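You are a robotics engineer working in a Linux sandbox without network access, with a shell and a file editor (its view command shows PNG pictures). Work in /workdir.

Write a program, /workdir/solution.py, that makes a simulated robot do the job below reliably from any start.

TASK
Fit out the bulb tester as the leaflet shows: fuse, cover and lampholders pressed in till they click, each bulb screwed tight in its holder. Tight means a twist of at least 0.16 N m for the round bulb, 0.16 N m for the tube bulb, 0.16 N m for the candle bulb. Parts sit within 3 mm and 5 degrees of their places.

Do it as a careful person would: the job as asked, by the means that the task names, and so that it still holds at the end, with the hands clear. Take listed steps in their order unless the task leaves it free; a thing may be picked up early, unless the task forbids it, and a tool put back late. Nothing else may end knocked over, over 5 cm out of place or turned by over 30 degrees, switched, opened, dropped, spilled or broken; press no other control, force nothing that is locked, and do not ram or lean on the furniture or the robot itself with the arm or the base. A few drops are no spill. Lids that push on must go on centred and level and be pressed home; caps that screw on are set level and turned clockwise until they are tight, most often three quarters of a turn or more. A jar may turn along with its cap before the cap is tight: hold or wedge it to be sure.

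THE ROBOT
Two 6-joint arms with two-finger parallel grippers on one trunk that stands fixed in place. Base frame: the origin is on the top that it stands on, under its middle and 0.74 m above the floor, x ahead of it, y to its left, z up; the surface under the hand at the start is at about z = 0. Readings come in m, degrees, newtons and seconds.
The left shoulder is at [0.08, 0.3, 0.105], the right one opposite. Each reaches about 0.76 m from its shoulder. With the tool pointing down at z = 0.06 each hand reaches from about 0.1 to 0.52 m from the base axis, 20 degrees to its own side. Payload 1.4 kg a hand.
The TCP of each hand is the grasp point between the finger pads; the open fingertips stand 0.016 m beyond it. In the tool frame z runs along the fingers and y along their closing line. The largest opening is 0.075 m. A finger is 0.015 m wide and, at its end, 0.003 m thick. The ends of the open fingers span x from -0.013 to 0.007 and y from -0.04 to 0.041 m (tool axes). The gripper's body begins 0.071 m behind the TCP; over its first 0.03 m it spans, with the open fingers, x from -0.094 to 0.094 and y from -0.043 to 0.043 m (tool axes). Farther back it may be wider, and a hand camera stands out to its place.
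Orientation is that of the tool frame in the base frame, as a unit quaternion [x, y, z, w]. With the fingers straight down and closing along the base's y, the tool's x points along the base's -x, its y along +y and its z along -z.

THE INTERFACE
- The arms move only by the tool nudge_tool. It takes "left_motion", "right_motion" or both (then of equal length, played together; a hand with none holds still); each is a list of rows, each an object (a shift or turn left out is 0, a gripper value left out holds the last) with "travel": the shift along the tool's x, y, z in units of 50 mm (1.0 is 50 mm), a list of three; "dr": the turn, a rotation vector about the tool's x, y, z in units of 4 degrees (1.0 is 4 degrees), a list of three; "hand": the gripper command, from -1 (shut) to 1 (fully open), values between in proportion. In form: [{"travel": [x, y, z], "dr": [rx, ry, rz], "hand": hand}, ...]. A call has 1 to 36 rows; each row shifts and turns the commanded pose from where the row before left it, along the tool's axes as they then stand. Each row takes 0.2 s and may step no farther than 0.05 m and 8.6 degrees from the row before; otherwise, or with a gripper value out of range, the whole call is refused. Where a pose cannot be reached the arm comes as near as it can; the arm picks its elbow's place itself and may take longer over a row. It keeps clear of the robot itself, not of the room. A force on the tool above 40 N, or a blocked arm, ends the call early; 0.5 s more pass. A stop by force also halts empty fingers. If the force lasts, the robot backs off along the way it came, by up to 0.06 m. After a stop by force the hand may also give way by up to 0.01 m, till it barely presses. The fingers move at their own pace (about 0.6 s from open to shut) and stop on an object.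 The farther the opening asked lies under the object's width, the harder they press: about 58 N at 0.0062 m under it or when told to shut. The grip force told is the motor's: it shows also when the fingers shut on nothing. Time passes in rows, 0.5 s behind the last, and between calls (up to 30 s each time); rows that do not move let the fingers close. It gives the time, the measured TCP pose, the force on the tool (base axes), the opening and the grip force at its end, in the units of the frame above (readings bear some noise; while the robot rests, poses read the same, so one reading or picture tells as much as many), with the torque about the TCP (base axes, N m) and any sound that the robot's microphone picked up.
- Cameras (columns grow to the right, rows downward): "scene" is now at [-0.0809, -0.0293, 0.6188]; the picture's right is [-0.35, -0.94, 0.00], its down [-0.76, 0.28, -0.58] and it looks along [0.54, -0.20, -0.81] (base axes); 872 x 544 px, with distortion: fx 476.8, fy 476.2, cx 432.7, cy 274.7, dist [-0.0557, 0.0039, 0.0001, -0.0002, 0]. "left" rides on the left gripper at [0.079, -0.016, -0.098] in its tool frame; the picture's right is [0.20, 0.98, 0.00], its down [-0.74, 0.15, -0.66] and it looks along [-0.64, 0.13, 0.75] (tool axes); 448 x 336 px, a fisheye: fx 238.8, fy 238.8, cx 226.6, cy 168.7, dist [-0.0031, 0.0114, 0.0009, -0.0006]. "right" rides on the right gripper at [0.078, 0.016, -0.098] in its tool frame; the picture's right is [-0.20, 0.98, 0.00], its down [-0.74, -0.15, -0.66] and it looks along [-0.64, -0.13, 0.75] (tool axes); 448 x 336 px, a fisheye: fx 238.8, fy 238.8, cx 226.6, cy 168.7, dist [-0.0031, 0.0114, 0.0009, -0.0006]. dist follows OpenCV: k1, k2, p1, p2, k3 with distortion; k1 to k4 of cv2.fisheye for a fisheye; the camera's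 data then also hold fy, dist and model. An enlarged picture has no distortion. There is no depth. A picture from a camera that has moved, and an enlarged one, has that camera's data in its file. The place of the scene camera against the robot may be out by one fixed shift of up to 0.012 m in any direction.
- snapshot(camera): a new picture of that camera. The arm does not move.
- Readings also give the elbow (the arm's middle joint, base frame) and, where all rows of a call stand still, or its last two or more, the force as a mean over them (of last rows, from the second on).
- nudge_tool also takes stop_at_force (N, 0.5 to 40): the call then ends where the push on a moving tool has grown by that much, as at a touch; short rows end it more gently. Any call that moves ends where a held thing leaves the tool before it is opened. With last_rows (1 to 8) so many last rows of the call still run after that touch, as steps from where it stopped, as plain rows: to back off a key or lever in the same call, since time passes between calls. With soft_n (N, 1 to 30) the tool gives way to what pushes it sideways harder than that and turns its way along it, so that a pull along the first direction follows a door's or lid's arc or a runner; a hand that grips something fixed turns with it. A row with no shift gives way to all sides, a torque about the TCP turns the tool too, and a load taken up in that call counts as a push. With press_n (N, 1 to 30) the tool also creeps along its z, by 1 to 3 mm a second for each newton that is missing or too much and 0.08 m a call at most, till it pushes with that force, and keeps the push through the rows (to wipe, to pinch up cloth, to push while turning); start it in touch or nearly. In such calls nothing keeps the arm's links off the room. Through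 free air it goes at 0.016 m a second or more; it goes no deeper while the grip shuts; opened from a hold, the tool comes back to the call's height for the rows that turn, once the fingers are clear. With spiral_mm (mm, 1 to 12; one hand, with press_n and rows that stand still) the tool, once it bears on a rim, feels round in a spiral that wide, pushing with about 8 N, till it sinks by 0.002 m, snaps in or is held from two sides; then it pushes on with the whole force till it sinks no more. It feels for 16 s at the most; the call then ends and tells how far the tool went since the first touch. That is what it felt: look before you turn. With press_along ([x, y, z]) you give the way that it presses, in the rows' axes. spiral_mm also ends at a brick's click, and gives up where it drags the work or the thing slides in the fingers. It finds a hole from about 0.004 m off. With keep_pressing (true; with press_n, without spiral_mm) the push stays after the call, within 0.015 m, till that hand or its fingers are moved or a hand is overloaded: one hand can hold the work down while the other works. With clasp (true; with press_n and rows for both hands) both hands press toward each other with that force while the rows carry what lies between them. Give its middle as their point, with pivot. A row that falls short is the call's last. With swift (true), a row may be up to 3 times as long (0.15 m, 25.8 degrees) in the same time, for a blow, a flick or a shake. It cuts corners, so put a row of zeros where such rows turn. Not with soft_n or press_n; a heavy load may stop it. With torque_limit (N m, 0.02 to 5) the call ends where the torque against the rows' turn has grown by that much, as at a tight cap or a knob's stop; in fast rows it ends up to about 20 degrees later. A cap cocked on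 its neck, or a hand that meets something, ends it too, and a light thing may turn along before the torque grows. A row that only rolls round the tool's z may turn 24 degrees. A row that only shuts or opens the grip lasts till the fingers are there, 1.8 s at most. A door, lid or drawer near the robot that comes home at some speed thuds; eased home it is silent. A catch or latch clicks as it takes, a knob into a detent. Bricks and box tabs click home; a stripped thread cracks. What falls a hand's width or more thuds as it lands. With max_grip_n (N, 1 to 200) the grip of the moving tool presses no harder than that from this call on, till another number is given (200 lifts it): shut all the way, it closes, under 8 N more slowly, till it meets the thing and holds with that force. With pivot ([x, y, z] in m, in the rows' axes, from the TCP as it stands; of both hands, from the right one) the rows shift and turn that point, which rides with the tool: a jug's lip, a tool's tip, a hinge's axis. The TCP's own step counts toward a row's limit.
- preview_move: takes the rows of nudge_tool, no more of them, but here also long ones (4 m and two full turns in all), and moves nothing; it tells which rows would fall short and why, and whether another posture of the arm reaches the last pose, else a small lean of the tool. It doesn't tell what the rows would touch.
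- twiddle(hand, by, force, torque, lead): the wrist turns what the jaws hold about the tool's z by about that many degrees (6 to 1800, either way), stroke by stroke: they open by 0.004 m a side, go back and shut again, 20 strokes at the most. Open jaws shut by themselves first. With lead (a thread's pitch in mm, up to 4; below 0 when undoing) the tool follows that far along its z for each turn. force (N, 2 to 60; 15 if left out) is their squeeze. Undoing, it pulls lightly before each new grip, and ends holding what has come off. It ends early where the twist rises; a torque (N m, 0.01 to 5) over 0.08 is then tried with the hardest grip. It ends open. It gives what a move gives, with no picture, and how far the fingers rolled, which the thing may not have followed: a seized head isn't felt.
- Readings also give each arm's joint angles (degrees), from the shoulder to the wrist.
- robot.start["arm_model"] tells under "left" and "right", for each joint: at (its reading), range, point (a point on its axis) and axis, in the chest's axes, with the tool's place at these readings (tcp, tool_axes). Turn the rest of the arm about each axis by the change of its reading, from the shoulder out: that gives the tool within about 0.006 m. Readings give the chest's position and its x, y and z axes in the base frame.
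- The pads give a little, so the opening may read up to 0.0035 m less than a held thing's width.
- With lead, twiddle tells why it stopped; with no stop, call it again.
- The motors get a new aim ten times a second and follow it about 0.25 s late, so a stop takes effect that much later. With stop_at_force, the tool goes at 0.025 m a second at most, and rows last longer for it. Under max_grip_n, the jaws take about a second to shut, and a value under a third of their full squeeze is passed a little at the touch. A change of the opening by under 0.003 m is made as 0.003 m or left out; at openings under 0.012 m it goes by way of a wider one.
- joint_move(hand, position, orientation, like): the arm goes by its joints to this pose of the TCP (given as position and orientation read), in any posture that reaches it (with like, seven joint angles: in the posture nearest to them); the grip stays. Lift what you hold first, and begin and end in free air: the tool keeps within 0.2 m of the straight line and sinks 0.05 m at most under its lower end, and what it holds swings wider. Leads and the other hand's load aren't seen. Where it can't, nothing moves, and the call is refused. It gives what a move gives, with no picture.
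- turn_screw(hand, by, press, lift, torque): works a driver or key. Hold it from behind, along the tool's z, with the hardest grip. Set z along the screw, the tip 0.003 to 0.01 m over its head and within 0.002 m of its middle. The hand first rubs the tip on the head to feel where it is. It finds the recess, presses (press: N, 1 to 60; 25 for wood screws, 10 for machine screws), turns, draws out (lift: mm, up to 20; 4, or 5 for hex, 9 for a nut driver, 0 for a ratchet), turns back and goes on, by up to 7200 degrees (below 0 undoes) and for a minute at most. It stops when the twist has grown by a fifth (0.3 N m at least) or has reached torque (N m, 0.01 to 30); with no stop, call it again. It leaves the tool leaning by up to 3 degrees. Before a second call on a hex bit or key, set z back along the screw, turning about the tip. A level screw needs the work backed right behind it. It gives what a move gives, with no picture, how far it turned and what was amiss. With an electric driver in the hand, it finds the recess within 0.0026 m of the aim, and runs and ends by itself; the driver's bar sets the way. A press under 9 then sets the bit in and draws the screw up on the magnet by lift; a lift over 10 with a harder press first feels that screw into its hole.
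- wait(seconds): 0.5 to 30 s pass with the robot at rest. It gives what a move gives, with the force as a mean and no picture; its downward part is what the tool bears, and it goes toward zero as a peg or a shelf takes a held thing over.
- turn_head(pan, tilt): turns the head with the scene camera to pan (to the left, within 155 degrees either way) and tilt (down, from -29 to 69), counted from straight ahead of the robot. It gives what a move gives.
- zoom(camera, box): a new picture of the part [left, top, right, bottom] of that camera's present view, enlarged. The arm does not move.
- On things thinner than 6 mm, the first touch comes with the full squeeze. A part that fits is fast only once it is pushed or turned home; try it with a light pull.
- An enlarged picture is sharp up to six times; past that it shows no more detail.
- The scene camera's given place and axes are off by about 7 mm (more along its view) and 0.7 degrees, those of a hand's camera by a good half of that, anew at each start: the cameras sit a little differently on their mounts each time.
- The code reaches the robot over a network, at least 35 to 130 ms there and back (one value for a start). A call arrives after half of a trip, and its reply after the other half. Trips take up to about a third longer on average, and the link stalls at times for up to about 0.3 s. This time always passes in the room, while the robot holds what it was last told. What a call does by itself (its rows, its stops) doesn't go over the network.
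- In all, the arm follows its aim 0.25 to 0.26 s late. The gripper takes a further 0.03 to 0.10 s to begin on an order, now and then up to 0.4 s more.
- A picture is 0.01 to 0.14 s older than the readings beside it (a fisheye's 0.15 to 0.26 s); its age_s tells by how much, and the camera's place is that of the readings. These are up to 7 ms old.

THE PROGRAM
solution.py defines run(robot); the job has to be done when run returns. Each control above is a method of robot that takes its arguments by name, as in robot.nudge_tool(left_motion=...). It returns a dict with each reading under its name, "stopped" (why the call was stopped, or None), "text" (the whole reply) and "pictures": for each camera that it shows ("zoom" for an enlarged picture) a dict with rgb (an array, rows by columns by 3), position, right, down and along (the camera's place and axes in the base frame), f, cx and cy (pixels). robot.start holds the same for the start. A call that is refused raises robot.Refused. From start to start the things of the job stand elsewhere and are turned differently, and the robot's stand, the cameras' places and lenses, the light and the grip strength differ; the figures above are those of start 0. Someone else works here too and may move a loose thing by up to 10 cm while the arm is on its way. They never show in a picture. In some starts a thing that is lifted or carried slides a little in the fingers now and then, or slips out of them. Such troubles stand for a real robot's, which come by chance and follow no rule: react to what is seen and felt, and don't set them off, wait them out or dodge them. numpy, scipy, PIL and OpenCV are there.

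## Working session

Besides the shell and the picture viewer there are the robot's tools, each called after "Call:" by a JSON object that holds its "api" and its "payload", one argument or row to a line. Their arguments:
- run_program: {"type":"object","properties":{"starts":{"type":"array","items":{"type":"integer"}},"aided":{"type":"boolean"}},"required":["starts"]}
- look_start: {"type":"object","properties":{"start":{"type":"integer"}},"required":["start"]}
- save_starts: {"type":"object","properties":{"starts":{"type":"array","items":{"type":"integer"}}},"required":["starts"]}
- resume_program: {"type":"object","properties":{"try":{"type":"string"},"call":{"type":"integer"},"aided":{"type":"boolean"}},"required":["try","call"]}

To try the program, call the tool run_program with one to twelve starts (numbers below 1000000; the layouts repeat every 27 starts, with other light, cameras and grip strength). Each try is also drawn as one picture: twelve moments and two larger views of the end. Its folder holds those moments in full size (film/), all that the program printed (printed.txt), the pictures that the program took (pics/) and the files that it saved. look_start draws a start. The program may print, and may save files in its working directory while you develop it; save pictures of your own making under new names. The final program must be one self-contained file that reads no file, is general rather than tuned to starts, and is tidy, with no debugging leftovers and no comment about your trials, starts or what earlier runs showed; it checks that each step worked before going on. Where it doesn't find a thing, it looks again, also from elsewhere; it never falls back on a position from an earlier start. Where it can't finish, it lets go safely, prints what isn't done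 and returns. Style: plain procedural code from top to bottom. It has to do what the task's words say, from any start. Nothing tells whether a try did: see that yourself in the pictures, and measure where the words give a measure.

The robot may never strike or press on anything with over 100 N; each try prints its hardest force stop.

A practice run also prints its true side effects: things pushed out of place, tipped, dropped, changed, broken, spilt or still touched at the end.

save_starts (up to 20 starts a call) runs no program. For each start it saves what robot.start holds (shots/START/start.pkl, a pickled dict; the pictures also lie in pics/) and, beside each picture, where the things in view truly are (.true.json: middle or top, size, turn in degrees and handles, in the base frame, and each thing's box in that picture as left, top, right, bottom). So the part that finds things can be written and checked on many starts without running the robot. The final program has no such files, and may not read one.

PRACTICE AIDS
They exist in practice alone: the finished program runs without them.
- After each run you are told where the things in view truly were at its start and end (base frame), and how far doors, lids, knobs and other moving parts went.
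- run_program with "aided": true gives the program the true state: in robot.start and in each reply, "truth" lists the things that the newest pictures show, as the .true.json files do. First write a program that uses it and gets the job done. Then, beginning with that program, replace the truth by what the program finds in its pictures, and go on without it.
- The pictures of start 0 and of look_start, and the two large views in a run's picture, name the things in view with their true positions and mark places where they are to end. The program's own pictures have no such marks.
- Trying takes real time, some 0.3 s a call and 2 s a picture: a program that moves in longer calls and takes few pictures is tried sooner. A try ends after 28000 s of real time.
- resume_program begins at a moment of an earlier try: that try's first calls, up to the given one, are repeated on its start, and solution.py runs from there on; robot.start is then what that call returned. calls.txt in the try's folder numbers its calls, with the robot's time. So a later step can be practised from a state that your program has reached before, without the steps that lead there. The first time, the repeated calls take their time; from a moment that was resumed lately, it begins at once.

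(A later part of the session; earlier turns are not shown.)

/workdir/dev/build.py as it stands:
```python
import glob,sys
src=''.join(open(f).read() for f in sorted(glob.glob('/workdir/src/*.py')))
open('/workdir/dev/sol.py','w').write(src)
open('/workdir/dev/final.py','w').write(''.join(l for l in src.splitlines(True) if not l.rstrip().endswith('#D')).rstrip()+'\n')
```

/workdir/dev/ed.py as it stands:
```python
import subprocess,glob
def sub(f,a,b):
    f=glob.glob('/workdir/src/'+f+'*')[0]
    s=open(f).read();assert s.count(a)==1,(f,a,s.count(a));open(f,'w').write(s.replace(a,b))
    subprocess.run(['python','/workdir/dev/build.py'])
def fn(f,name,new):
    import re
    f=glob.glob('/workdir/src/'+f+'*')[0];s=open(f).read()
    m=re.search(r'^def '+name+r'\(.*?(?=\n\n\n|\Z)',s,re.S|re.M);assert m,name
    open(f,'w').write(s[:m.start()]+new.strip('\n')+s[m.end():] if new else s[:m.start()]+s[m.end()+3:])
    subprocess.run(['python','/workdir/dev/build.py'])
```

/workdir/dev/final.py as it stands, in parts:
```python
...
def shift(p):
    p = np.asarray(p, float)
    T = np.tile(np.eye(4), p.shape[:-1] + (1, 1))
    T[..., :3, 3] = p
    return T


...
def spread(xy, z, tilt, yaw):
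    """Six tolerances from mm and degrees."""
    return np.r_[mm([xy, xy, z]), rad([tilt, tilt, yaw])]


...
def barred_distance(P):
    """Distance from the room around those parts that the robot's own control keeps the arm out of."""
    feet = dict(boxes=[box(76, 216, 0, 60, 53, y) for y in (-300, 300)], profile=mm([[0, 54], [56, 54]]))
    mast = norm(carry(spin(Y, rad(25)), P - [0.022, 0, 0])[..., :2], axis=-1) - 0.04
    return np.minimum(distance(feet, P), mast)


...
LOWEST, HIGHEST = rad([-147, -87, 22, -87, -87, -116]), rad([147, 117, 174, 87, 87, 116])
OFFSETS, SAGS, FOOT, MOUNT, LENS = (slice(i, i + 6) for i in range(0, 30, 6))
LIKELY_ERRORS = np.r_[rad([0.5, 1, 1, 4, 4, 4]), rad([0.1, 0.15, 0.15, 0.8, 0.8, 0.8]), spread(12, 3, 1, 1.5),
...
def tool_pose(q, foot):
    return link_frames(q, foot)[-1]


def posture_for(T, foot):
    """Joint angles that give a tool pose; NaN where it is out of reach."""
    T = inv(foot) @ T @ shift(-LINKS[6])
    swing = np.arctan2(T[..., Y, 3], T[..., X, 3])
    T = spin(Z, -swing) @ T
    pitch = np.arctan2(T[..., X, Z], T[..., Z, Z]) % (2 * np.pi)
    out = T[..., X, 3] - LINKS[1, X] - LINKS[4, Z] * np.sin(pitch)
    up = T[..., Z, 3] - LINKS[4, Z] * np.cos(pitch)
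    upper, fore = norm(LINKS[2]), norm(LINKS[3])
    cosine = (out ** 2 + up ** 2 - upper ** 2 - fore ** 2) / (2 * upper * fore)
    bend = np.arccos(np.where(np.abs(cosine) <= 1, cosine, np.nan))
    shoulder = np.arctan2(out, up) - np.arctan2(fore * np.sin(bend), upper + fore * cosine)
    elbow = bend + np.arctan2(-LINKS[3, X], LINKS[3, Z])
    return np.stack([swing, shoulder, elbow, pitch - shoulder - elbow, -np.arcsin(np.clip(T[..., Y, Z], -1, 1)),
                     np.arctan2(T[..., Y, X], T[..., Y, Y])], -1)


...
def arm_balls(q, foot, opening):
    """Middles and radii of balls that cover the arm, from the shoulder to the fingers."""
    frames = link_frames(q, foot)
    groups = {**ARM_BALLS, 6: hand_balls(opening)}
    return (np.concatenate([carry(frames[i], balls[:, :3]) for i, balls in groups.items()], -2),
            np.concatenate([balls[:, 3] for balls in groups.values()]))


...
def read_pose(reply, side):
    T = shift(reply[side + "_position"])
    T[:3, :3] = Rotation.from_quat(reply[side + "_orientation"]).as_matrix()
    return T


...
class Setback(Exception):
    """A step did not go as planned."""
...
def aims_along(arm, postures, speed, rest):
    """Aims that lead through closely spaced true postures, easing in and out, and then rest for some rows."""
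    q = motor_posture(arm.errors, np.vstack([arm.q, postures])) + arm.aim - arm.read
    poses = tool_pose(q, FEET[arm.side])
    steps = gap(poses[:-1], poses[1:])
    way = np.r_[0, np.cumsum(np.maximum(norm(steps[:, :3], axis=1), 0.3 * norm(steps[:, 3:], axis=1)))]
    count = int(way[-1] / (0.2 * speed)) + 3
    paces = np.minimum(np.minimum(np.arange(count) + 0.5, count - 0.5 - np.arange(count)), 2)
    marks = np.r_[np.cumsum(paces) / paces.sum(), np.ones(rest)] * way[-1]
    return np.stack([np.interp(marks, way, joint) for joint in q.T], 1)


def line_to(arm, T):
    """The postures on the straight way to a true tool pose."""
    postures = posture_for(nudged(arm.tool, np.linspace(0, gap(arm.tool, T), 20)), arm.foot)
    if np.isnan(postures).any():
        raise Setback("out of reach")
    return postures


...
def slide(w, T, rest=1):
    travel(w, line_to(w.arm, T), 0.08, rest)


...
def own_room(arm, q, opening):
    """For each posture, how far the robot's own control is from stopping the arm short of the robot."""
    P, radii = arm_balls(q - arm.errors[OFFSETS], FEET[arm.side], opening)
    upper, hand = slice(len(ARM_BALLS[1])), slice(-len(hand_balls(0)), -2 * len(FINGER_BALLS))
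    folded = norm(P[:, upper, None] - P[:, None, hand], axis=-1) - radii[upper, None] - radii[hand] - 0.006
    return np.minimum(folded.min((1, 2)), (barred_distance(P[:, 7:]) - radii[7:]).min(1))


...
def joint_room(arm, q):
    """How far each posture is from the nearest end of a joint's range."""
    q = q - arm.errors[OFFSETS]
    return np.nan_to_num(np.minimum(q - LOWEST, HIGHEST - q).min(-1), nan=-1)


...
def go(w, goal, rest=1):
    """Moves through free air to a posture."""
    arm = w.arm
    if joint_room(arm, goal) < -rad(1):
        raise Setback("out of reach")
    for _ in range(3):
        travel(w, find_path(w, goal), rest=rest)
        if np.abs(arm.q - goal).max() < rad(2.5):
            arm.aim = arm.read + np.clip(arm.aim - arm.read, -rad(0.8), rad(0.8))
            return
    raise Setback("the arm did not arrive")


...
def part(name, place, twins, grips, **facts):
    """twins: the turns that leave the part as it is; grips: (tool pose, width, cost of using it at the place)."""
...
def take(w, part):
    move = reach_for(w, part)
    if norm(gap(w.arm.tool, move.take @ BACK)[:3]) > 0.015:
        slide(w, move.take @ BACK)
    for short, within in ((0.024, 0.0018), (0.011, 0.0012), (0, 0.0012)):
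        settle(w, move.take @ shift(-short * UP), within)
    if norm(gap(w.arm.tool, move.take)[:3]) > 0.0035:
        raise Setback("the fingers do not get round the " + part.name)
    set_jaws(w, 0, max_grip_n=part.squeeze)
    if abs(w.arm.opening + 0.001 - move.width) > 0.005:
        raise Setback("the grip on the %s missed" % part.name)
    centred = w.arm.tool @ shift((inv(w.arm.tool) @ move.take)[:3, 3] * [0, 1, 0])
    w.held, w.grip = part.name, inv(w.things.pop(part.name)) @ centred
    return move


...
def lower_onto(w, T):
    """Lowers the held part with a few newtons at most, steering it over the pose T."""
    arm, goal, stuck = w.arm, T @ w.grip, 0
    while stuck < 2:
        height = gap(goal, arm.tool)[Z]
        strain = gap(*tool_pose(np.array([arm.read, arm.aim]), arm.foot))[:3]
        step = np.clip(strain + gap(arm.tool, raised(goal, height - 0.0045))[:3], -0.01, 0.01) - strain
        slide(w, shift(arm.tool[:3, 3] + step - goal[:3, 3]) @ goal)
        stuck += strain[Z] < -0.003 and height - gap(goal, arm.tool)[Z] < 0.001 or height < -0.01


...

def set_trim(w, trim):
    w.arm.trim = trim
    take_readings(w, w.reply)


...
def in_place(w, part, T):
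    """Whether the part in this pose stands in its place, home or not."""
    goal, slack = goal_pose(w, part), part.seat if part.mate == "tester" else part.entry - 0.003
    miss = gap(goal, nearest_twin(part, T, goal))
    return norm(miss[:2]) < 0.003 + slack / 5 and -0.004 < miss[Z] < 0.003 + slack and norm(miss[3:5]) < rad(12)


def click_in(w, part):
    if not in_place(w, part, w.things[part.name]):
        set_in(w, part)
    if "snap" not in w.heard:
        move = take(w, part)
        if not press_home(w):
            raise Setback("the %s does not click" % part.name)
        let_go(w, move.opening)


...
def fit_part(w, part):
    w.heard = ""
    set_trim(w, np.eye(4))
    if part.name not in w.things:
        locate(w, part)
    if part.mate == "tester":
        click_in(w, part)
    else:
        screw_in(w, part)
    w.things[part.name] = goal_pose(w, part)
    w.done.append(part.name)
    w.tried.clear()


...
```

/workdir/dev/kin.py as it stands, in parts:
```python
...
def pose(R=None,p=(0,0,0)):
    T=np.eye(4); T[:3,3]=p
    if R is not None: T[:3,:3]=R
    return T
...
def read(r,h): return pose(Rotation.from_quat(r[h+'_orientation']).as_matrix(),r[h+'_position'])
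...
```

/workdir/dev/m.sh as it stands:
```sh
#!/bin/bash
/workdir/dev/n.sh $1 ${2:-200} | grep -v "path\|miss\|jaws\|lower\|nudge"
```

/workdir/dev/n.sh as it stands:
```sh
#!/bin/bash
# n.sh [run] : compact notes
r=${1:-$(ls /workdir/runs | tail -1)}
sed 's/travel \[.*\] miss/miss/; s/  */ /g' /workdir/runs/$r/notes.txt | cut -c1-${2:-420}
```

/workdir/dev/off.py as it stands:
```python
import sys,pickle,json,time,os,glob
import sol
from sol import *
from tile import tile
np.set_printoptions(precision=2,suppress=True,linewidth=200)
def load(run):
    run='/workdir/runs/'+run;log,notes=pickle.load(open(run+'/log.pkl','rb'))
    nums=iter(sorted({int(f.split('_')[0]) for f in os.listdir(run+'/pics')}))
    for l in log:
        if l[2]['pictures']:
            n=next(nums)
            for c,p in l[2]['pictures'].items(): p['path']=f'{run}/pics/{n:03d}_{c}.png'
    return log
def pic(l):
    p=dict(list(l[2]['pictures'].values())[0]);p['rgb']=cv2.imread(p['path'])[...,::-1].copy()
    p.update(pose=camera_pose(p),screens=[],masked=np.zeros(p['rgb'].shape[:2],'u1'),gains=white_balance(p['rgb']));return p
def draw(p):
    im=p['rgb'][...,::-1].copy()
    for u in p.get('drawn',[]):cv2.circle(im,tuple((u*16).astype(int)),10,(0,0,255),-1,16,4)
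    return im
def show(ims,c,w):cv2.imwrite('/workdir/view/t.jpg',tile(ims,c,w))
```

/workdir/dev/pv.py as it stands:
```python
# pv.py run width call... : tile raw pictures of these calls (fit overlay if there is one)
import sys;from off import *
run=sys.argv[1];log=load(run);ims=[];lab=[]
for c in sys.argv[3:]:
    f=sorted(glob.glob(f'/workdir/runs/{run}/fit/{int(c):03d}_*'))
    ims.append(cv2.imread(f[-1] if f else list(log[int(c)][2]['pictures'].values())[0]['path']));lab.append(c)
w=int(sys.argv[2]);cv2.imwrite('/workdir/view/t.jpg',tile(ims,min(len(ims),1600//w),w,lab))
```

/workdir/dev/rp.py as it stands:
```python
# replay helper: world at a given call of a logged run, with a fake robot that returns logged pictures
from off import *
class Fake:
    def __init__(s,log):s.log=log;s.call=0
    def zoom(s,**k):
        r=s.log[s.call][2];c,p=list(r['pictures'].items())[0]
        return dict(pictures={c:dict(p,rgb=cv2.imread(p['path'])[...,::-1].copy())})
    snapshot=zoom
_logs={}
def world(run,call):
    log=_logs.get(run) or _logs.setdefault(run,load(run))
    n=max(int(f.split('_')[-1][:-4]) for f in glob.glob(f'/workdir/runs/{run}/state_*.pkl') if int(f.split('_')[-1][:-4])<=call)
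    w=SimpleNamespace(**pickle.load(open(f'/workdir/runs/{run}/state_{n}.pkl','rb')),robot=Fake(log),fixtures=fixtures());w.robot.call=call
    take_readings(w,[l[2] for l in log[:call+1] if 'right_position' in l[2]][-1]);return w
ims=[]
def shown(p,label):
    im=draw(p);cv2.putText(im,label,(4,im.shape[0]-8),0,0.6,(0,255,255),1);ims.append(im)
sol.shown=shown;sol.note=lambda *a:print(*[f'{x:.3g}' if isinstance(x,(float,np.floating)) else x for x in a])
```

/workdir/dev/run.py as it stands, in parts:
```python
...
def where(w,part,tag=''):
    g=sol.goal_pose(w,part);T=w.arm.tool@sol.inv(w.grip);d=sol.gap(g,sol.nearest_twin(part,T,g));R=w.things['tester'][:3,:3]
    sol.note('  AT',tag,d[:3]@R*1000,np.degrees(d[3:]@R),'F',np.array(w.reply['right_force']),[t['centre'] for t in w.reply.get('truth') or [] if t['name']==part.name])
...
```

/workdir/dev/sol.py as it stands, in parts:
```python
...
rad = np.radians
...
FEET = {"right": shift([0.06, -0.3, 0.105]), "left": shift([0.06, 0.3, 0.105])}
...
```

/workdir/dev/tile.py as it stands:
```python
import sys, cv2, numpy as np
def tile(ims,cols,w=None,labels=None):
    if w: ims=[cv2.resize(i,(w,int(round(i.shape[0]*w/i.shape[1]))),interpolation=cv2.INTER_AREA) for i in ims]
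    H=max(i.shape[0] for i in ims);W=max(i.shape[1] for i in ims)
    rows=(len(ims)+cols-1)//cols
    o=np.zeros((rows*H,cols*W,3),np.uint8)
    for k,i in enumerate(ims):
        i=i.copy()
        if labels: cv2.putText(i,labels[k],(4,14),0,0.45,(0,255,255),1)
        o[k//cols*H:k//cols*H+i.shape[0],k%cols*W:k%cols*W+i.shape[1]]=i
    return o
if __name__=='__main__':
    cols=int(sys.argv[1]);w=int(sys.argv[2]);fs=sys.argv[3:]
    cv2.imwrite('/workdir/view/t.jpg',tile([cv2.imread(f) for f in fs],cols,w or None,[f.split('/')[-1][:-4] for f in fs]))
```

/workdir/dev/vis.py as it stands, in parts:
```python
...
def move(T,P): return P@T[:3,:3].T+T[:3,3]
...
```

```bash
cd /workdir/dev; cat > t14.py <<'E'
from off import *
rows=[]
for run in sorted(glob.glob('/workdir/runs/030_*')):
    log=load(os.path.basename(run))
    F=FEET['right'];cmd=read_pose(log[0][2],'right');prev=None;pq=None
    for i,(name,k,r) in enumerate(log):
        if name=='nudge_tool' and 'right_motion' in k:
            start=cmd
            for row in k['right_motion']:
                D=shift(np.array(row.get('travel',[0,0,0]))*.05);D[:3,:3]=Rotation.from_rotvec(rad(4)*np.array(row.get('dr',[0,0,0]))).as_matrix();cmd=cmd@D
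            R=read_pose(r,'right')
            if r['stopped'] or 'out of reach' in r['text']: cmd=R;prev=None;continue
            q=posture_for(R,F);a=posture_for(cmd,F)
            n=len(k['right_motion']);rest=0
            for row in k['right_motion'][::-1]:
                if np.abs(row.get('travel',[0])).max()<1e-6: rest+=1
                else: break
            if prev is not None: rows.append(dict(run=run[-7:],i=i,q=q,a=a,pq=prev[0],pa=prev[1],n=n,rest=rest,grip=r['right_finger_force'],F=r['right_force']))
            prev=(q,a)
pickle.dump(rows,open('moves.pkl','wb'))
S=[r for r in rows if r['grip']<5 and r['rest']>=2 and r['n']>r['rest'] and not np.isnan([r['q'],r['a'],r['pq'],r['pa']]).any()]
e=np.degrees([r['q']-r['a'] for r in S]);pe=np.degrees([r['pq']-r['pa'] for r in S]);d=np.degrees([r['a']-r['pa'] for r in S])
ok=(np.abs(e).max(1)<2.5)&(np.abs(pe).max(1)<2.5);e,pe,d=e[ok],pe[ok],d[ok]
print(len(e),'mean',e.mean(0),'sd',e.std(0))
for j in range(6):
    print('joint',j)
    for lo,hi in ((-99,-3),(-3,-1),(-1,-.4),(-.4,-.15),(-.15,.15),(.15,.4),(.4,1),(1,3),(3,99)):
        m=(d[:,j]>lo)&(d[:,j]<=hi)
        if m.sum()>5:
            c=np.polyfit(pe[m,j],e[m,j],1);print('   d',lo,hi,m.sum(),'mean %.2f sd %.2f slope on prev %.2f resid %.2f'%(e[m,j].mean(),e[m,j].std(),c[0],(e[m,j]-np.polyval(c,pe[m,j])).std()))
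E
OMP_NUM_THREADS=1 python t14.py
```

```text
Traceback (most recent call last):
  File "/workdir/dev/t14.py", line 6, in <module>
    for i,(name,k,r) in enumerate(log):
          ^^^^^^^^^^
ValueError: too many values to unpack (expected 3)
```

```bash
cd /workdir/dev; sed -i 's/(name,k,r) in/(name,k,r,*_) in/' t14.py; OMP_NUM_THREADS=1 python t14.py
```

```text
1203 mean [-0.02 -0.01 -0.11  0.12 -0.01 -0.06] sd [0.27 0.45 0.56 0.43 0.28 0.38]
joint 0
   d -99 -3 91 mean 0.14 sd 0.21 slope on prev 0.27 resid 0.19
   d -3 -1 34 mean 0.13 sd 0.28 slope on prev 0.60 resid 0.20
   d -1 -0.4 70 mean 0.13 sd 0.23 slope on prev 0.66 resid 0.14
   d -0.4 -0.15 101 mean 0.10 sd 0.24 slope on prev 0.81 resid 0.13
   d -0.15 0.15 405 mean 0.00 sd 0.24 slope on prev 0.87 resid 0.10
   d 0.15 0.4 119 mean -0.19 sd 0.24 slope on prev 0.84 resid 0.12
   d 0.4 1 60 mean -0.07 sd 0.36 slope on prev 0.81 resid 0.19
   d 1 3 67 mean -0.17 sd 0.31 slope on prev 0.77 resid 0.19
   d 3 99 243 mean -0.09 sd 0.23 slope on prev 0.42 resid 0.22
joint 1
   d -99 -3 97 mean 0.25 sd 0.28 slope on prev 0.01 resid 0.28
   d -3 -1 60 mean 0.30 sd 0.30 slope on prev 0.34 resid 0.28
   d -1 -0.4 91 mean 0.53 sd 0.34 slope on prev 0.64 resid 0.23
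   d -0.4 -0.15 116 mean 0.20 sd 0.39 slope on prev 0.81 resid 0.21
   d -0.15 0.15 152 mean 0.04 sd 0.35 slope on prev 0.75 resid 0.19
   d 0.15 0.4 118 mean -0.11 sd 0.41 slope on prev 0.82 resid 0.20
   d 0.4 1 231 mean -0.17 sd 0.41 slope on prev 0.68 resid 0.30
   d 1 3 208 mean -0.19 sd 0.43 slope on prev 0.70 resid 0.31
   d 3 99 130 mean -0.29 sd 0.32 slope on prev 0.23 resid 0.30
joint 2
   d -99 -3 124 mean 0.17 sd 0.48 slope on prev 0.42 resid 0.45
   d -3 -1 84 mean -0.00 sd 0.63 slope on prev 0.71 resid 0.44
   d -1 -0.4 99 mean 0.13 sd 0.60 slope on prev 0.83 resid 0.39
   d -0.4 -0.15 88 mean 0.15 sd 0.51 slope on prev 0.78 resid 0.33
   d -0.15 0.15 114 mean 0.00 sd 0.55 slope on prev 0.87 resid 0.31
   d 0.15 0.4 108 mean -0.21 sd 0.49 slope on prev 0.85 resid 0.27
   d 0.4 1 98 mean -0.33 sd 0.59 slope on prev 0.82 resid 0.36
   d 1 3 307 mean -0.28 sd 0.52 slope on prev 0.68 resid 0.35
   d 3 99 181 mean -0.21 sd 0.42 slope on prev 0.56 resid 0.33
joint 3
   d -99 -3 299 mean 0.30 sd 0.35 slope on prev 0.54 resid 0.28
   d -3 -1 203 mean 0.34 sd 0.38 slope on prev 0.54 resid 0.30
   d -1 -0.4 78 mean 0.28 sd 0.42 slope on prev 0.54 resid 0.34
   d -0.4 -0.15 107 mean 0.18 sd 0.32 slope on prev 0.60 resid 0.23
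   d -0.15 0.15 159 mean 0.04 sd 0.32 slope on prev 0.72 resid 0.23
   d 0.15 0.4 97 mean -0.13 sd 0.39 slope on prev 0.81 resid 0.23
   d 0.4 1 97 mean -0.10 sd 0.40 slope on prev 0.53 resid 0.34
   d 1 3 38 mean -0.32 sd 0.43 slope on prev 0.55 resid 0.37
   d 3 99 121 mean -0.26 sd 0.34 slope on prev 0.17 resid 0.34
joint 4
   d -99 -3 97 mean 0.20 sd 0.27 slope on prev 0.05 resid 0.27
   d -3 -1 15 mean 0.16 sd 0.32 slope on prev 0.56 resid 0.28
   d -1 -0.4 91 mean 0.16 sd 0.21 slope on prev 0.41 resid 0.18
   d -0.4 -0.15 187 mean 0.13 sd 0.22 slope on prev 0.61 resid 0.14
   d -0.15 0.15 460 mean -0.01 sd 0.25 slope on prev 0.80 resid 0.12
   d 0.15 0.4 166 mean -0.17 sd 0.22 slope on prev 0.62 resid 0.15
   d 0.4 1 75 mean -0.26 sd 0.23 slope on prev 0.60 resid 0.18
   d 1 3 20 mean -0.26 sd 0.28 slope on prev 0.46 resid 0.22
   d 3 99 91 mean -0.21 sd 0.24 slope on prev 0.07 resid 0.23
joint 5
   d -99 -3 134 mean 0.01 sd 0.37 slope on prev 0.48 resid 0.32
   d -3 -1 40 mean 0.02 sd 0.41 slope on prev 0.70 resid 0.30
   d -1 -0.4 100 mean 0.16 sd 0.31 slope on prev 0.70 resid 0.22
   d -0.4 -0.15 146 mean 0.07 sd 0.34 slope on prev 0.84 resid 0.20
   d -0.15 0.15 284 mean -0.04 sd 0.31 slope on prev 0.84 resid 0.15
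   d 0.15 0.4 140 mean -0.21 sd 0.36 slope on prev 0.79 resid 0.20
   d 0.4 1 53 mean -0.17 sd 0.37 slope on prev 0.79 resid 0.24
   d 1 3 50 mean -0.17 sd 0.44 slope on prev 0.76 resid 0.29
   d 3 99 106 mean -0.27 sd 0.41 slope on prev 0.44 resid 0.38
```

```bash
cd /workdir/dev; cat > t15.py <<'E'
from off import *
rows=pickle.load(open('moves.pkl','rb'))
S=[r for r in rows if r['grip']<5 and not np.isnan([r['q'],r['a'],r['pq'],r['pa']]).any() and np.abs(r['q']-r['a']).max()<rad(2.5) and np.abs(r['pq']-r['pa']).max()<rad(2.5)]
from collections import Counter
for (n,rest),c in sorted(Counter((r['n'],r['rest']) for r in S).items()):
    if c<20: continue
    s=[r for r in S if r['n']==n and r['rest']==rest]
    e=np.degrees([r['q']-r['a'] for r in s]);pe=np.degrees([r['pq']-r['pa'] for r in s]);d=np.degrees([r['a']-r['pa'] for r in s])
    out=[];co=[]
    for j in range(6):
        A=np.c_[pe[:,j],np.tanh(d[:,j]/.5)];x=np.linalg.lstsq(A,e[:,j],rcond=None)[0];out.append((e[:,j]-A@x).std());co.append(x)
    co=np.array(co)
    print(n,rest,c,'de',(e-pe).std(0),'resid',np.array(out),'rho',co[:,0],'fric',co[:,1])
# second order
idx={(r['run'],r['i']):r for r in S}
T=[(r,idx[r['run'],r['i']-1]) for r in S if (r['run'],r['i']-1) in idx and r['n']<=6 and r['rest']==2 and idx[r['run'],r['i']-1]['n']<=6 and idx[r['run'],r['i']-1]['rest']==2]
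print(len(T))
for j in range(6):
    f=lambda k,l:np.degrees([t[k][l[0]][j]-t[k][l[1]][j] for t in T])
    A=np.c_[f(0,('pq','pa')),f(1,('pq','pa')),np.tanh(f(0,('a','pa'))/.5),np.tanh(f(1,('a','pa'))/.5)];e=f(0,'qa');x=np.linalg.lstsq(A,e,rcond=None)[0];print(j,x,(e-A@x).std(),(e-A[:,0]).std())
E
OMP_NUM_THREADS=1 python t15.py
```

```text
3 3 569 de [0.11 0.16 0.22 0.22 0.15 0.15] resid [0.1  0.15 0.21 0.2  0.13 0.14] rho [0.86 0.86 0.92 0.79 0.8  0.9 ] fric [0. 0. 0. 0. 0. 0.]
5 2 677 de [0.13 0.28 0.4  0.33 0.17 0.2 ] resid [0.12 0.23 0.37 0.28 0.13 0.19] rho [0.84 0.74 0.75 0.59 0.71 0.84] fric [-0.08 -0.17 -0.12 -0.19 -0.22 -0.1 ]
6 1 151 de [0.24 0.4  0.42 0.49 0.31 0.38] resid [0.18 0.35 0.37 0.44 0.23 0.35] rho [0.86 0.7  0.73 0.51 0.82 0.86] fric [-0.19 -0.39 -0.23 -0.34 -0.31 -0.18]
6 2 131 de [0.2  0.33 0.39 0.3  0.22 0.26] resid [0.18 0.28 0.34 0.26 0.14 0.23] rho [0.74 0.65 0.73 0.64 0.55 0.68] fric [-0.05 -0.15 -0.14 -0.17 -0.24 -0.1 ]
7 2 66 de [0.21 0.39 0.41 0.42 0.2  0.35] resid [0.14 0.25 0.32 0.24 0.15 0.23] rho [0.46 0.35 0.71 0.5  0.62 0.85] fric [-0.13 -0.24 -0.24 -0.29 -0.23 -0.23]
12 4 25 de [0.37 0.57 0.57 0.53 0.43 0.48] resid [0.23 0.2  0.29 0.31 0.22 0.3 ] rho [-0.   -0.03  0.08  0.08  0.03  0.11] fric [-0.16 -0.27 -0.3  -0.34 -0.25 -0.23]
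35 2 76 de [0.16 0.27 0.33 0.31 0.18 0.29] resid [0.16 0.24 0.31 0.26 0.14 0.29] rho [0.95 0.64 0.79 0.43 0.32 1.15] fric [-0.01  0.05  0.13  0.1  -0.05 -0.25]
537
0 [ 0.81  0.03 -0.11  0.05] 0.12047079320133423 0.13501054045703234
1 [ 0.88 -0.06 -0.22  0.15] 0.2290806676198645 0.2795603175095703
2 [ 0.66  0.16 -0.2   0.12] 0.3758753276193305 0.4136490523401768
3 [ 0.56  0.12 -0.25  0.1 ] 0.2871310680762482 0.34591909235108537
4 [ 0.81 -0.08 -0.18  0.03] 0.1315712473926157 0.16317143907935985
5 [ 0.77  0.08 -0.21  0.12] 0.17485698732459706 0.20411093174978237
```

```bash
cd /workdir/dev; for r in 25; do echo == $r; ./n.sh 030_start$r 200 | grep -B22 -A3 "SETBACK" | grep -v path; done
```

```text
== 25
[282 466s r690] set in brown lampholder [ 0.41 -0.22 0.23]
[285 470s r694] miss [0.27 0.57 7.06] [ 0.26 -0.65 0.15]
[285 470s r694] DONE brown lampholder
[285 470s r694] SAVED 285
[285 470s r694] plan round bulb stop 1 cost 2.5 0.905 1.59 tilts [14.55 80. ] [-1. -1.]
[286 473s r696] miss [ 0.78 -0.2 -6.33] [-0.09 0.85 -0.14]
[289 475s r699] inspect hand round bulb 0.865 0.891 0.905 190 82.2 False
[289 475s r699] hand sees round bulb [-0.51 0.84 0.4 ] [ 0.04 -0.55 -0.34]
[290 478s r701] miss [-0.81 0.07 -1.23] [ 0.18 0.28 -0.01]
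[291 480s r702] miss [-0.6 2.12 0.2 ] [0.09 0.03 0.07]
[292 482s r703] miss [0.99 0.51 2.02] [ 0.12 -0.18 -0.07]
[293 483s r704] miss [-0.69 -0.92 0.69] [ 0.08 0.04 -0.04]
[294 485s r705] miss [-0.59 -0.72 0.59] [ 0.08 0.04 -0.04]
[295 486s r706] miss [ 0.59 0.63 -2.67] [0.08 0.03 0.07]
[296 488s r707] miss [-0.3 -0.06 -0.86] [-0.27 -0.03 0.17]
[297 490s r708] jaws 45.9 32.9 None
[298 491s r710] miss [ 0.54 -0.19 5.61] [-0.35 -0.26 0.14]
[299 491s r712] held 0.776 142 [-0.25 -0.07 0.08] [-0.05 -0.53 -0.11]
[300 495s r715] nudge {} F [-0.6 0.2 -0.6] M [ 0. -0.02 -0.01] open 4.8 0 ['stopped in row 4 (right hand): the held thing left the tool; the commanded pose is now the measured one']
[300 495s r715] miss [-37.45 190.69 38.17] [ 41.87 -63.9 44.73]
[300 495s r715] SETBACK fit_part the arm was stopped: stopped in row 4 (right hand): the held thing left the tool; the commanded pose is now the measured one
[301 496s r716] SETBACK put_away the round bulb slipped out of the fingers
[303 499s r718] SAVED 303
[304 505s r722] miss [-0.68 -0.21 -0.51] [ 0.21 0.25 -0.24]
[305 505s r730] FREE FIT 0.253 45 0.265 34 [ 360.52 -105.11 30.13] 0.541
[305 505s r730] inspect scene round bulb 0.0991 0.243 0.253 45 20.6 False
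[308 512s r737] overview -25 0.94 470
[309 512s r746] inspect scene round bulb 0.947 0.947 0.953 204 82.9 False
[309 512s r746] vs truth whila [ 7 -3 -1] roubu [ 8 -2 0] blala [ 6 -2 -1] tubbu [ 8 -3 0] brola [ 7 -3 -1] canbu [ 7 -2 0] carfu [ 7 -2 -1] fusco [ 7 -2 -1] leale [10 -3 -2] bulbl [ 8 -2 -1] fuscr [ 
[309 512s r748] awkward round bulb 2.44 [1.2] 45.5 at [ 0.28 -1.3 52.41] y up -0.208
[309 512s r749] plan round bulb stop 7 cost 3.99 1.12 0.218 tilts [12.71 1.96] [ 1. -1.]
[310 527s r755] miss [-1.44 -0.02 -0.34] [0.06 0.3 0.65]
[313 529s r759] inspect hand round bulb 0.926 0.949 0.979 190 75.8 False
[313 529s r759] hand sees round bulb [-0.94 -2.23 0.18] [-0.3 -0.23 -0.13]
[314 531s r761] nudge {} F [-0.2 -0.4 0.9] M [-0.01 0.01 -0.01] open 57.6 0 ["right hand out of reach, approached as far as the arm can: row 2 (row 2: the arm would meet the robot's body; short by 0.0
[314 531s r761] miss [ -3.38 -3.43 -11.03] [-0.03 0.09 0.14]
[315 532s r761] nudge {} F [ 0.1 0.4 -1.2] M [-0.04 0.04 -0.02] open 57.6 0.1 ["right hand out of reach, approached as far as the arm can: row 2 (row 2: the arm would meet the robot's body; short by 0
[315 532s r761] miss [ -3.38 -3.33 -11.02] [0.07 0.06 0.14]
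[316 533s r762] nudge {} F [ 0.4 -0.3 0.1] M [0.02 0.01 0.01] open 57.6 0 ["right hand out of reach, approached as far as the arm can: row 2 (row 2: the arm would meet the robot's body; short by 0.007
[316 533s r762] miss [ -3.38 -3.33 -11.02] [0.07 0.06 0.14]
[317 534s r763] nudge {} F [ 1.1 -0.6 0. ] M [0.01 0.03 0. ] open 57.6 0 ["right hand out of reach, approached as far as the arm can: row 2 (row 2: the arm would meet the robot's body; short by 0.007 
[317 534s r763] miss [ -3.38 -3.33 -11.02] [0.07 0.06 0.14]
[317 534s r763] SETBACK fit_part something is in the hand's way
[320 539s r765] miss [0.67 0.25 1.91] [-0.14 0.27 -0.01]
[320 539s r765] SAVED 320
[320 539s r766] awkward round bulb 3.06 [1.47] 45.6 at [ 0.39 -1.32 52.31] y up -0.0859
[320 539s r768] plan round bulb stop 13 cost 4.51 1.35 0.475 tilts [31.73 31.73] [1. 1.]
[322 546s r772] miss [-0.96 0.32 -1.78] [ 0.17 0.04 -0.07]
[325 547s r776] inspect hand round bulb 0.884 0.943 0.86 190 87.2 False
[325 547s r776] hand sees round bulb [-0.3 1.22 0.37] [0.29 0.42 0.2 ]
[326 550s r778] miss [-0.31 -0.47 0.15] [ 0.33 0. -0.1 ]
[327 551s r778] nudge {} F [0. 0.4 0.3] M [0.01 0.01 0.05] open 55 0 ["right hand out of reach, approached as far as the arm can: row 2 (row 2: the arm would meet the robot's body; short by 0.008 m an
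[327 551s r778] miss [ -6.52 2.61 -10.85] [ 0.33 0. -0.1 ]
[328 552s r779] nudge {} F [0.6 0.1 0.8] M [-0.03 0. 0.03] open 55 0.1 ["right hand out of reach, approached as far as the arm can: row 2 (row 2: the arm would meet the robot's body; short by 0.008 m 
[328 552s r779] miss [ -6.52 2.61 -10.85] [ 0.33 0. -0.1 ]
[329 553s r780] nudge {} F [0.1 0.1 0.4] M [0.02 0. 0.03] open 55 0.1 ["right hand out of reach, approached as far as the arm can: row 2 (row 2: the arm would meet the robot's body; short by 0.008 m a
[329 553s r780] miss [ -6.52 2.61 -10.85] [ 0.33 0. -0.1 ]
[330 554s r780] nudge {} F [ 0.3 -1. 0.7] M [-0.04 0.04 0.02] open 55 0.1 ["right hand out of reach, approached as far as the arm can: row 2 (row 2: the arm would meet the robot's body; short by 0.008
[330 554s r780] miss [ -6.52 2.61 -10.85] [ 0.33 0. -0.1 ]
[330 554s r780] SETBACK fit_part something is in the hand's way
[333 558s r783] miss [ 0.62 -1.4 2.1 ] [-0.46 0.15 0.15]
[333 558s r783] SAVED 333
[333 558s r784] awkward round bulb 2.61 [1.42] 26.2 at [-1.55 -0.2 6.98] y up -0.134
```

```bash
cd /workdir/dev; grep -a "travel" ../runs/030_start25/notes.txt | grep -a "^\[31[0-7] \|^\[32[0-9] " | cut -c1-120; python pv.py 030_start25 600 307 309 313 325; grep -a "^\[314 " ../runs/030_start25/notes.txt | cut -c1-600
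```

```text
[310 527s r755] travel [ 36.39 -15.77 133.42  75.59  -0.31  69.98] miss [-1.44 -0.02 -0.34] [0.06 0.3  0.65]
[314 531s r761] travel [ 36.84 -15.8  134.56  74.59  -0.16  70.09] miss [ -3.38  -3.43 -11.03] [-0.03  0.09  0.14]
[315 532s r761] travel [ 36.88 -15.71 134.52  74.64  -0.1   70.13] miss [ -3.38  -3.33 -11.02] [0.07 0.06 0.14]
[316 533s r762] travel [ 36.88 -15.71 134.52  74.64  -0.1   70.13] miss [ -3.38  -3.33 -11.02] [0.07 0.06 0.14]
[317 534s r763] travel [ 36.88 -15.71 134.52  74.64  -0.1   70.13] miss [ -3.38  -3.33 -11.02] [0.07 0.06 0.14]
[320 539s r765] travel [ 36.7  -15.6  125.24  83.49  -0.15  69.83] miss [0.67 0.25 1.91] [-0.14  0.27 -0.01]
[322 546s r772] travel [  6.82  -1.15 134.35  75.08 -16.95  38.7 ] miss [-0.96  0.32 -1.78] [ 0.17  0.04 -0.07]
[326 550s r778] travel [  8.81  -0.4  137.9   70.76 -17.97  40.22] miss [-0.31 -0.47  0.15] [ 0.33  0.   -0.1 ]
[327 551s r778] travel [  8.81  -0.4  137.9   70.76 -17.97  40.22] miss [ -6.52   2.61 -10.85] [ 0.33  0.   -0.1 ]
[328 552s r779] travel [  8.81  -0.4  137.9   70.76 -17.97  40.22] miss [ -6.52   2.61 -10.85] [ 0.33  0.   -0.1 ]
[329 553s r780] travel [  8.81  -0.4  137.9   70.76 -17.97  40.22] miss [ -6.52   2.61 -10.85] [ 0.33  0.   -0.1 ]
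[314 531s r761]   nudge {} F [-0.2 -0.4  0.9] M [-0.01  0.01 -0.01] open 57.6 0 ["right hand out of reach, approached as far as the arm can: row 2 (row 2: the arm would meet the robot's body; short by 0.003 m and 0.0 degrees)"]
[314 531s r761] travel [ 36.84 -15.8  134.56  74.59  -0.16  70.09] miss [ -3.38  -3.43 -11.03] [-0.03  0.09  0.14]
```

View /workdir/view/t.jpg

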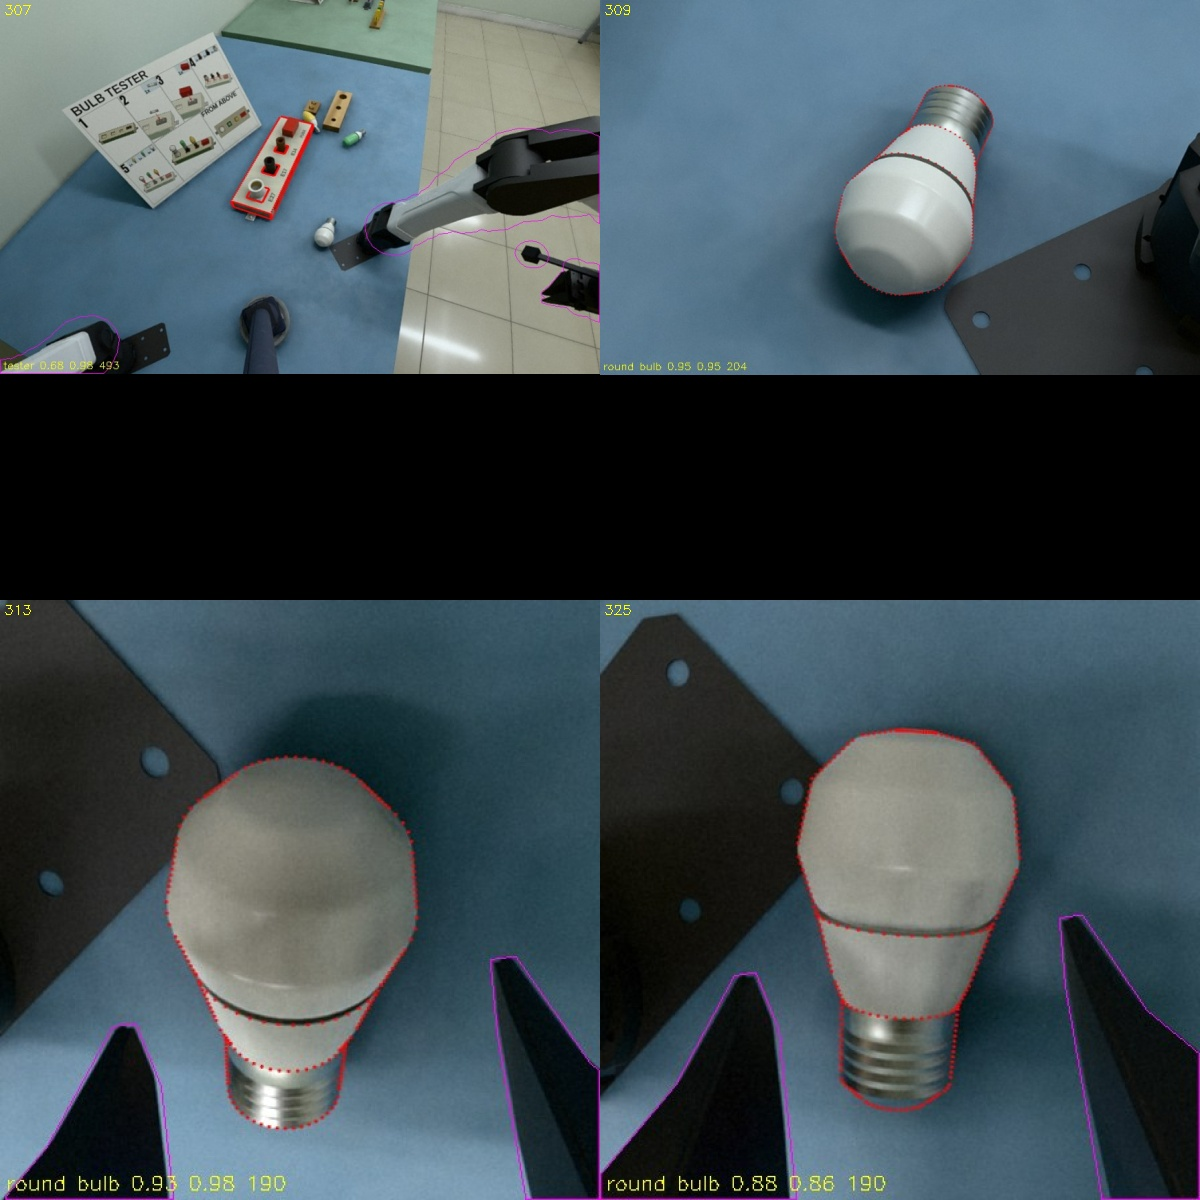

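```bash
cd /workdir/dev; cat > t13.py <<'E'
from rp import *
for c in (314,327):
    w=world('030_start25',c);a=w.arm
    P,r=arm_balls(a.read[None],FEET['right'],a.opening);d=barred_distance(P[0,7:])-r[7:];i=d.argmin()
    print(own_room(a,a.q[None],a.opening)*1000,d.min()*1000,P[0,7+i]*1000,r[7+i]*1000)
E
OMP_NUM_THREADS=1 python t13.py; for r in 23 2; do echo == $r; ./m.sh 030_start$r 200 | grep -B6 -A8 "SETBACK"; done
```

```text
[13.17] 13.184770746734381 [ 106.12 -221.09   61.35] 2.0
[14.33] 16.508206039289597 [ 109.51 -226.85   47.78] 2.0
== 23
[75 132s r338] plan cartridge fuse stop 1 cost 2.09 1.59 0.497 tilts [0.16 0. ] [ 1. -1.]
[80 143s r348] inspect scene cartridge fuse -0.0189 -0.0189 0.149 32 6.36 False
[80 143s r348] MOVED cartridge fuse
[81 143s r352] inspect scene cartridge fuse 0.832 0.832 0.958 206 91 False
[82 143s r354] FREE FIT 0.0035 8 0.652 118 [ 503.66 -307.16 19.01] -0.91
[82 143s r354] inspect hand cartridge fuse 0 0 0.0035 8 0.464 False
[82 143s r354] SETBACK fit_part the cartridge fuse is not where it was
[84 150s r357] SAVED 84
[86 158s r366] FREE FIT 0.377 80 0.733 49 [ 516.09 -294.03 12.55] 0.424
[86 158s r366] inspect scene cartridge fuse 0.09 0.173 0.377 80 29.1 False
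[89 163s r372] overview -25 0.914 874
[90 163s r383] inspect scene cartridge fuse 0.82 0.82 0.944 203 91.7 False
[90 163s r383] vs truth whila [-12 4 0] roubu [-10 10 0] blala [-15 4 0] tubbu [-8 9 0] brola [-17 3 -1] canbu [-11 6 1] carfu [-9 8 0] fusco [-16 5 0] fuscr [-10 9 0] bulbl [-8 8 0] leale [-13 8 -1]
[90 163s r383] plan cartridge fuse stop 1 cost 1.94 1.45 0.497 tilts [0.25 0. ] [ 1. -1.]
[95 178s r393] inspect hand cartridge fuse 0.879 0.879 0.882 187 89.8 False
== 2
[186 306s r526] DONE black lampholder
[186 306s r526] SAVED 186
[186 306s r528] plan brown lampholder stop 26 cost 5.61 0.492 0.296 tilts [19.54 19.54] [-1. -1.]
[191 314s r535] inspect hand brown lampholder 0.848 0.848 0.978 224 90.8 False
[191 314s r535] hand sees brown lampholder [-1.11 0.01 0.33] [-1.15 -0.02 -0.19]
[199 327s r543] held 0.96 119 [-0.32 -0.25 -0.27] [0.02 0.29 0.64]
[200 329s r545] SETBACK fit_part the brown lampholder slipped out of the fingers
[202 332s r547] SAVED 202
[205 342s r559] FREE FIT 0.167 38 0.458 123 [ 356.03 -131.53 62.36] 0.436
[205 342s r559] inspect scene brown lampholder 0.09 0.09 0.167 38 18.5 False
[208 348s r565] overview -25 0.924 513
[209 348s r574] inspect scene brown lampholder 0.82 0.82 0.987 229 85.4 False
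[209 348s r574] vs truth whila [-2 4 -1] roubu [-2 4 0] blala [-2 4 -1] tubbu [-2 4 0] brola [-2 3 0] canbu [-1 3 0] carfu [-2 4 -1] fusco [-2 4 -1] fuscr [-1 3 -1] bulbl [ 0 3 -1] leale [ 2 3 -1]
[209 348s r574] plan brown lampholder stop 1 cost 0.389 0.111 0.278 tilts [0.29 0. ] [-1. -1.]
[214 365s r585] inspect hand brown lampholder 0.781 0.781 0.987 224 89.1 False
```

```bash
cd /workdir/dev; grep -aho "heard: [a-z ,]*" ../runs/0{28,29,30}*/notes.txt | sort | uniq -c; grep -ah "twists" ../runs/0{29,30}*/notes.txt | cut -d']' -f2 | awk '{print NF-1, $NF}' | sort -n | tr '\n' ';'; echo; grep -ah " screw .*True" ../runs/0{29,30}*/notes.txt | awk '{print $5}' | sort -n | tr '\n' ' '; python - <<'E'
from ed import *
sub('c','''"""Joint angles that give a tool pose; NaN where it is out of reach."""''','''"""Joint angles that give a tool pose. Where that is out of reach, the elbow is past its range."""''')
sub('c','''    cosine = (out ** 2 + up ** 2 - upper ** 2 - fore ** 2) / (2 * upper * fore)
    bend = np.arccos(np.where(np.abs(cosine) <= 1, cosine, np.nan))
''','''    cosine = np.clip((out ** 2 + up ** 2 - upper ** 2 - fore ** 2) / (2 * upper * fore), -1, 1)
    bend = np.arccos(cosine)
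''')
sub('d','''    if np.isnan(postures).any():''','''    if postures[-1, ELBOW] < STRETCHED:''')
sub('c','''OFFSETS, SAGS,''','''ELBOW, STRETCHED = 2, rad(16)
OFFSETS, SAGS,''')
sub('d','''    return np.nan_to_num(np.minimum(q - LOWEST, HIGHEST - q).min(-1), nan=-1)''','''    return np.minimum(q - LOWEST, HIGHEST - q).min(-1)''')
sub('d','''    poses = tool_pose(q, FEET[arm.side])
    steps''','''    q[:, ELBOW] = np.maximum(q[:, ELBOW], STRETCHED - rad(2))
    poses = tool_pose(q, FEET[arm.side])
    steps''')
sub('d','''(0.2 * speed)) + 3''','''(0.2 * speed)) + (3 if way[-1] > 0.008 else 1)''')
fn('d','settle','''
def strain_of(arm):
    """How far the tool's aim lies from where the tool is."""
    return gap(*tool_pose(np.array([arm.read, arm.aim]), arm.foot))[:3]


def settle(w, T, within):
    """Brings the soft arm to a pose by correcting what is left of the way, less strictly each time."""
    for allowed in within * np.array([1, 1, 1.15, 1.3, 1.5, 1.8, 2.2, 2.6]):
        miss = gap(w.arm.tool, T)
        if norm(miss[:3] * [1, 1, 0.5]) < allowed and norm(miss[3:]) < 12 * allowed:
            return
        if norm(strain_of(w.arm)) > 0.025:
            break
        slide(w, T, rest=2)
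    if norm(gap(w.arm.tool, T)[:3]) > 0.003 + within:
        raise Setback("something is in the hand's way")
''')
sub('g','''    if norm(gap(w.arm.tool, move.take)[:3]) > 0.0035:
        raise Setback("the fingers do not get round the " + part.name)
''','''    if gap(np.eye(4), inv(w.arm.tool) @ move.take)[Z] > 0.0035:
        raise Setback("the fingers do not get round the " + part.name)
''')
sub('d','''(barred_distance(P[:, 7:]) - radii[7:]).min(1))''','''(barred_distance(P) - np.maximum(radii, 0.01))[:, 7:].min(1))''')
sub('d','''        if np.abs(arm.q - goal).max() < rad(2.5):
            arm.aim = arm.read + np.clip(arm.aim - arm.read, -rad(0.8), rad(0.8))
            return''','''        if norm(gap(arm.tool, tool_pose(goal, arm.foot)) / spread(20, 20, 4, 4)) < 1:
            arm.aim = arm.read + (arm.aim - arm.read) * 0.012 / max(norm(strain_of(arm)), 0.012)
            return''')
sub('g','''        strain = gap(*tool_pose(np.array([arm.read, arm.aim]), arm.foot))[:3]
''','''        strain = strain_of(arm)
''')
sub('g','''def click_in(w, part):
    if not in_place(w, part, w.things[part.name]):
''','''def click_in(w, part):
    if not in_place(w, part, w.things[part.name]):
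        w.heard = ""
''')
sub('h','''    w.heard = ""
    set_trim''','''    set_trim''')
sub('h','''    w.tried.clear()
''','''    w.tried, w.heard = [], ""
''')
E
grep -n "nan" ../src/*.py; grep -n "posture_for" ../src/*.py | cut -c1-170
```

```text
    133 heard: snap
3 0.46;3 0.47;3 0.54;3 0.66;3 0.77;3 0.89;4 0.03;4 0.54;4 0.72;4 0.76;4 0.82;4 0.95;5 0.42;5 0.5;5 0.53;5 0.59;5 0.73;5 1.06;6 0.5;6 0.5;6 0.52;6 0.53;6 0.56;6 0.57;6 0.6;6 0.64;6 0.65;6 0.66;6 0.68;6 0.68;6 0.72;6 0.74;6 0.74;6 0.75;6 0.78;6 0.84;6 0.97;6 0.98;6 1.03;7 0.57;7 0.59;7 0.6;7 0.64;7 0.66;7 0.72;7 0.72;7 0.73;7 0.73;7 0.8;7 0.95;7 1.02;8 0.47;8 0.55;8 0.58;8 0.61;8 0.76;8 0.87;10 0.53;11 0.59;11 0.6;13 0.54;
900 900 905 905 905 905 905 905 905 905 905 905 905 905 905 905 905 905 905 905 905 905 905 905 905 905 905 905 905 905 905 905 910 910 910 910 910 910 910 910 910 910 910 910 910 910 915 915 915 915 915 920 920 920 920 920 925 930 940 995 ../src/c_arm.py:41:def posture_for(T, foot):
../src/c_arm.py:132:    return tool_pose(true_posture(errors, posture_for(read, FEET[arm.side])), true_foot(arm, errors))
../src/d_motion.py:14:                            aim=posture_for(read_pose(start, side), FEET[side]),
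../src/d_motion.py:28:        arm.read = posture_for(read_pose(reply, arm.side), FEET[arm.side])
../src/d_motion.py:72:    postures = posture_for(nudged(arm.tool, np.linspace(0, gap(arm.tool, T), 20)), arm.foot)
../src/e_looking.py:294:    q = posture_for(eyes @ spin(X, rad(-10)) @ inv(true_mount(w.arm, w.arm.errors)), w.arm.foot)
../src/f_grips.py:73:    q = posture_for(stations, w.arm.foot)
../src/f_grips.py:119:    tools = tools[joint_room(w.arm, posture_for(tools, w.arm.foot)) > rad(1)][:1000]
../src/g_handling.py:21:    options = posture_for(shift(np.outer([1, 0.7, 0.4, 0], too_low * UP)) @ grip @ BACK, w.arm.foot)
../src/g_handling.py:120:    go(w, posture_for(raised(tools[best], 0.022), w.arm.foot))
../src/g_handling.py:136:            go(w, posture_for(raised(tools[0, 0], part.entry + 0.015), w.arm.foot))
../src/g_handling.py:243:        q = posture_for(tools, w.arm.foot)
../src/g_handling.py:260:    q = posture_for(stations, w.arm.foot)
../src/g_handling.py:272:        travel(w, posture_for(sweep[np.linspace(now, index, abs(now - index) + 1).astype(int)], w.arm.foot), 0.2)
../src/g_handling.py:285:        if joint_room(w.arm, posture_for(T, w.arm.foot) + w.arm.aim - w.arm.read) < 0:
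../src/g_handling.py:318:    go(w, posture_for(station, w.arm.foot), rest=3)
../src/g_handling.py:327:        nudge(w, aims_along(w.arm, posture_for(raised(stroke, -0.005), w.arm.foot), 0.18, 0), torque_limit=0.22)
```

```bash
cd /workdir/dev; cat build.py; awk 'length>120' final.py | wc -l; python -m pyflakes final.py 2>&1 | head; python -m pycodestyle --max-line-length=120 final.py 2>&1 | head; grep -n -B3 "^# ------" final.py | head -60
```

```text
import glob,sys
src=''.join(open(f).read() for f in sorted(glob.glob('/workdir/src/*.py')))
open('/workdir/dev/sol.py','w').write(src)
open('/workdir/dev/final.py','w').write(''.join(l for l in src.splitlines(True) if not l.rstrip().endswith('#D')).rstrip()+'\n')
0
python3.13: No module named pyflakes
python3.13: No module named pycodestyle
21-UP = np.array([0.0, 0.0, 1.0])
22-
23-
24:# ---------------------------------------------------------------- poses
--
72-    return np.r_[mm([xy, xy, z]), rad([tilt, tilt, yaw])]
73-
74-
75:# ---------------------------------------------------------------- models of the things
--
285-    return near
286-
287-
288:# ---------------------------------------------------------------- pictures
--
547-    return best
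548-
549-
550:# ---------------------------------------------------------------- the arms' geometry
--
681-    return tool_pose(true_posture(errors, posture_for(read, FEET[arm.side])), true_foot(arm, errors))
682-
683-
684:# ---------------------------------------------------------------- moving
--
905-    raise Setback("the arm did not arrive")
906-
907-
908:# ---------------------------------------------------------------- looking
--
1136-    change_arms(w)
1137-
1138-
1139:# ---------------------------------------------------------------- gauging the arm and its camera
--
1230-        raise Setback("the hand camera could not be gauged")
1231-
1232-
1233:# ---------------------------------------------------------------- the parts, their places and their grips
--
1411-
1412-
1413-
1414:# ---------------------------------------------------------------- taking and carrying a part
--
1546-    raise Setback("no grip brings the %s to its place" % part.name)
1547-
1548-
1549:# ---------------------------------------------------------------- setting a part in and pressing it home
--
1635-        let_go(w, move.opening)
1636-
1637-
1638:# ---------------------------------------------------------------- screwing a bulb in
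--
1734-        raise Setback("the %s does not screw home" % part.name)
1735-
1736-
1737:# ---------------------------------------------------------------- the job
```

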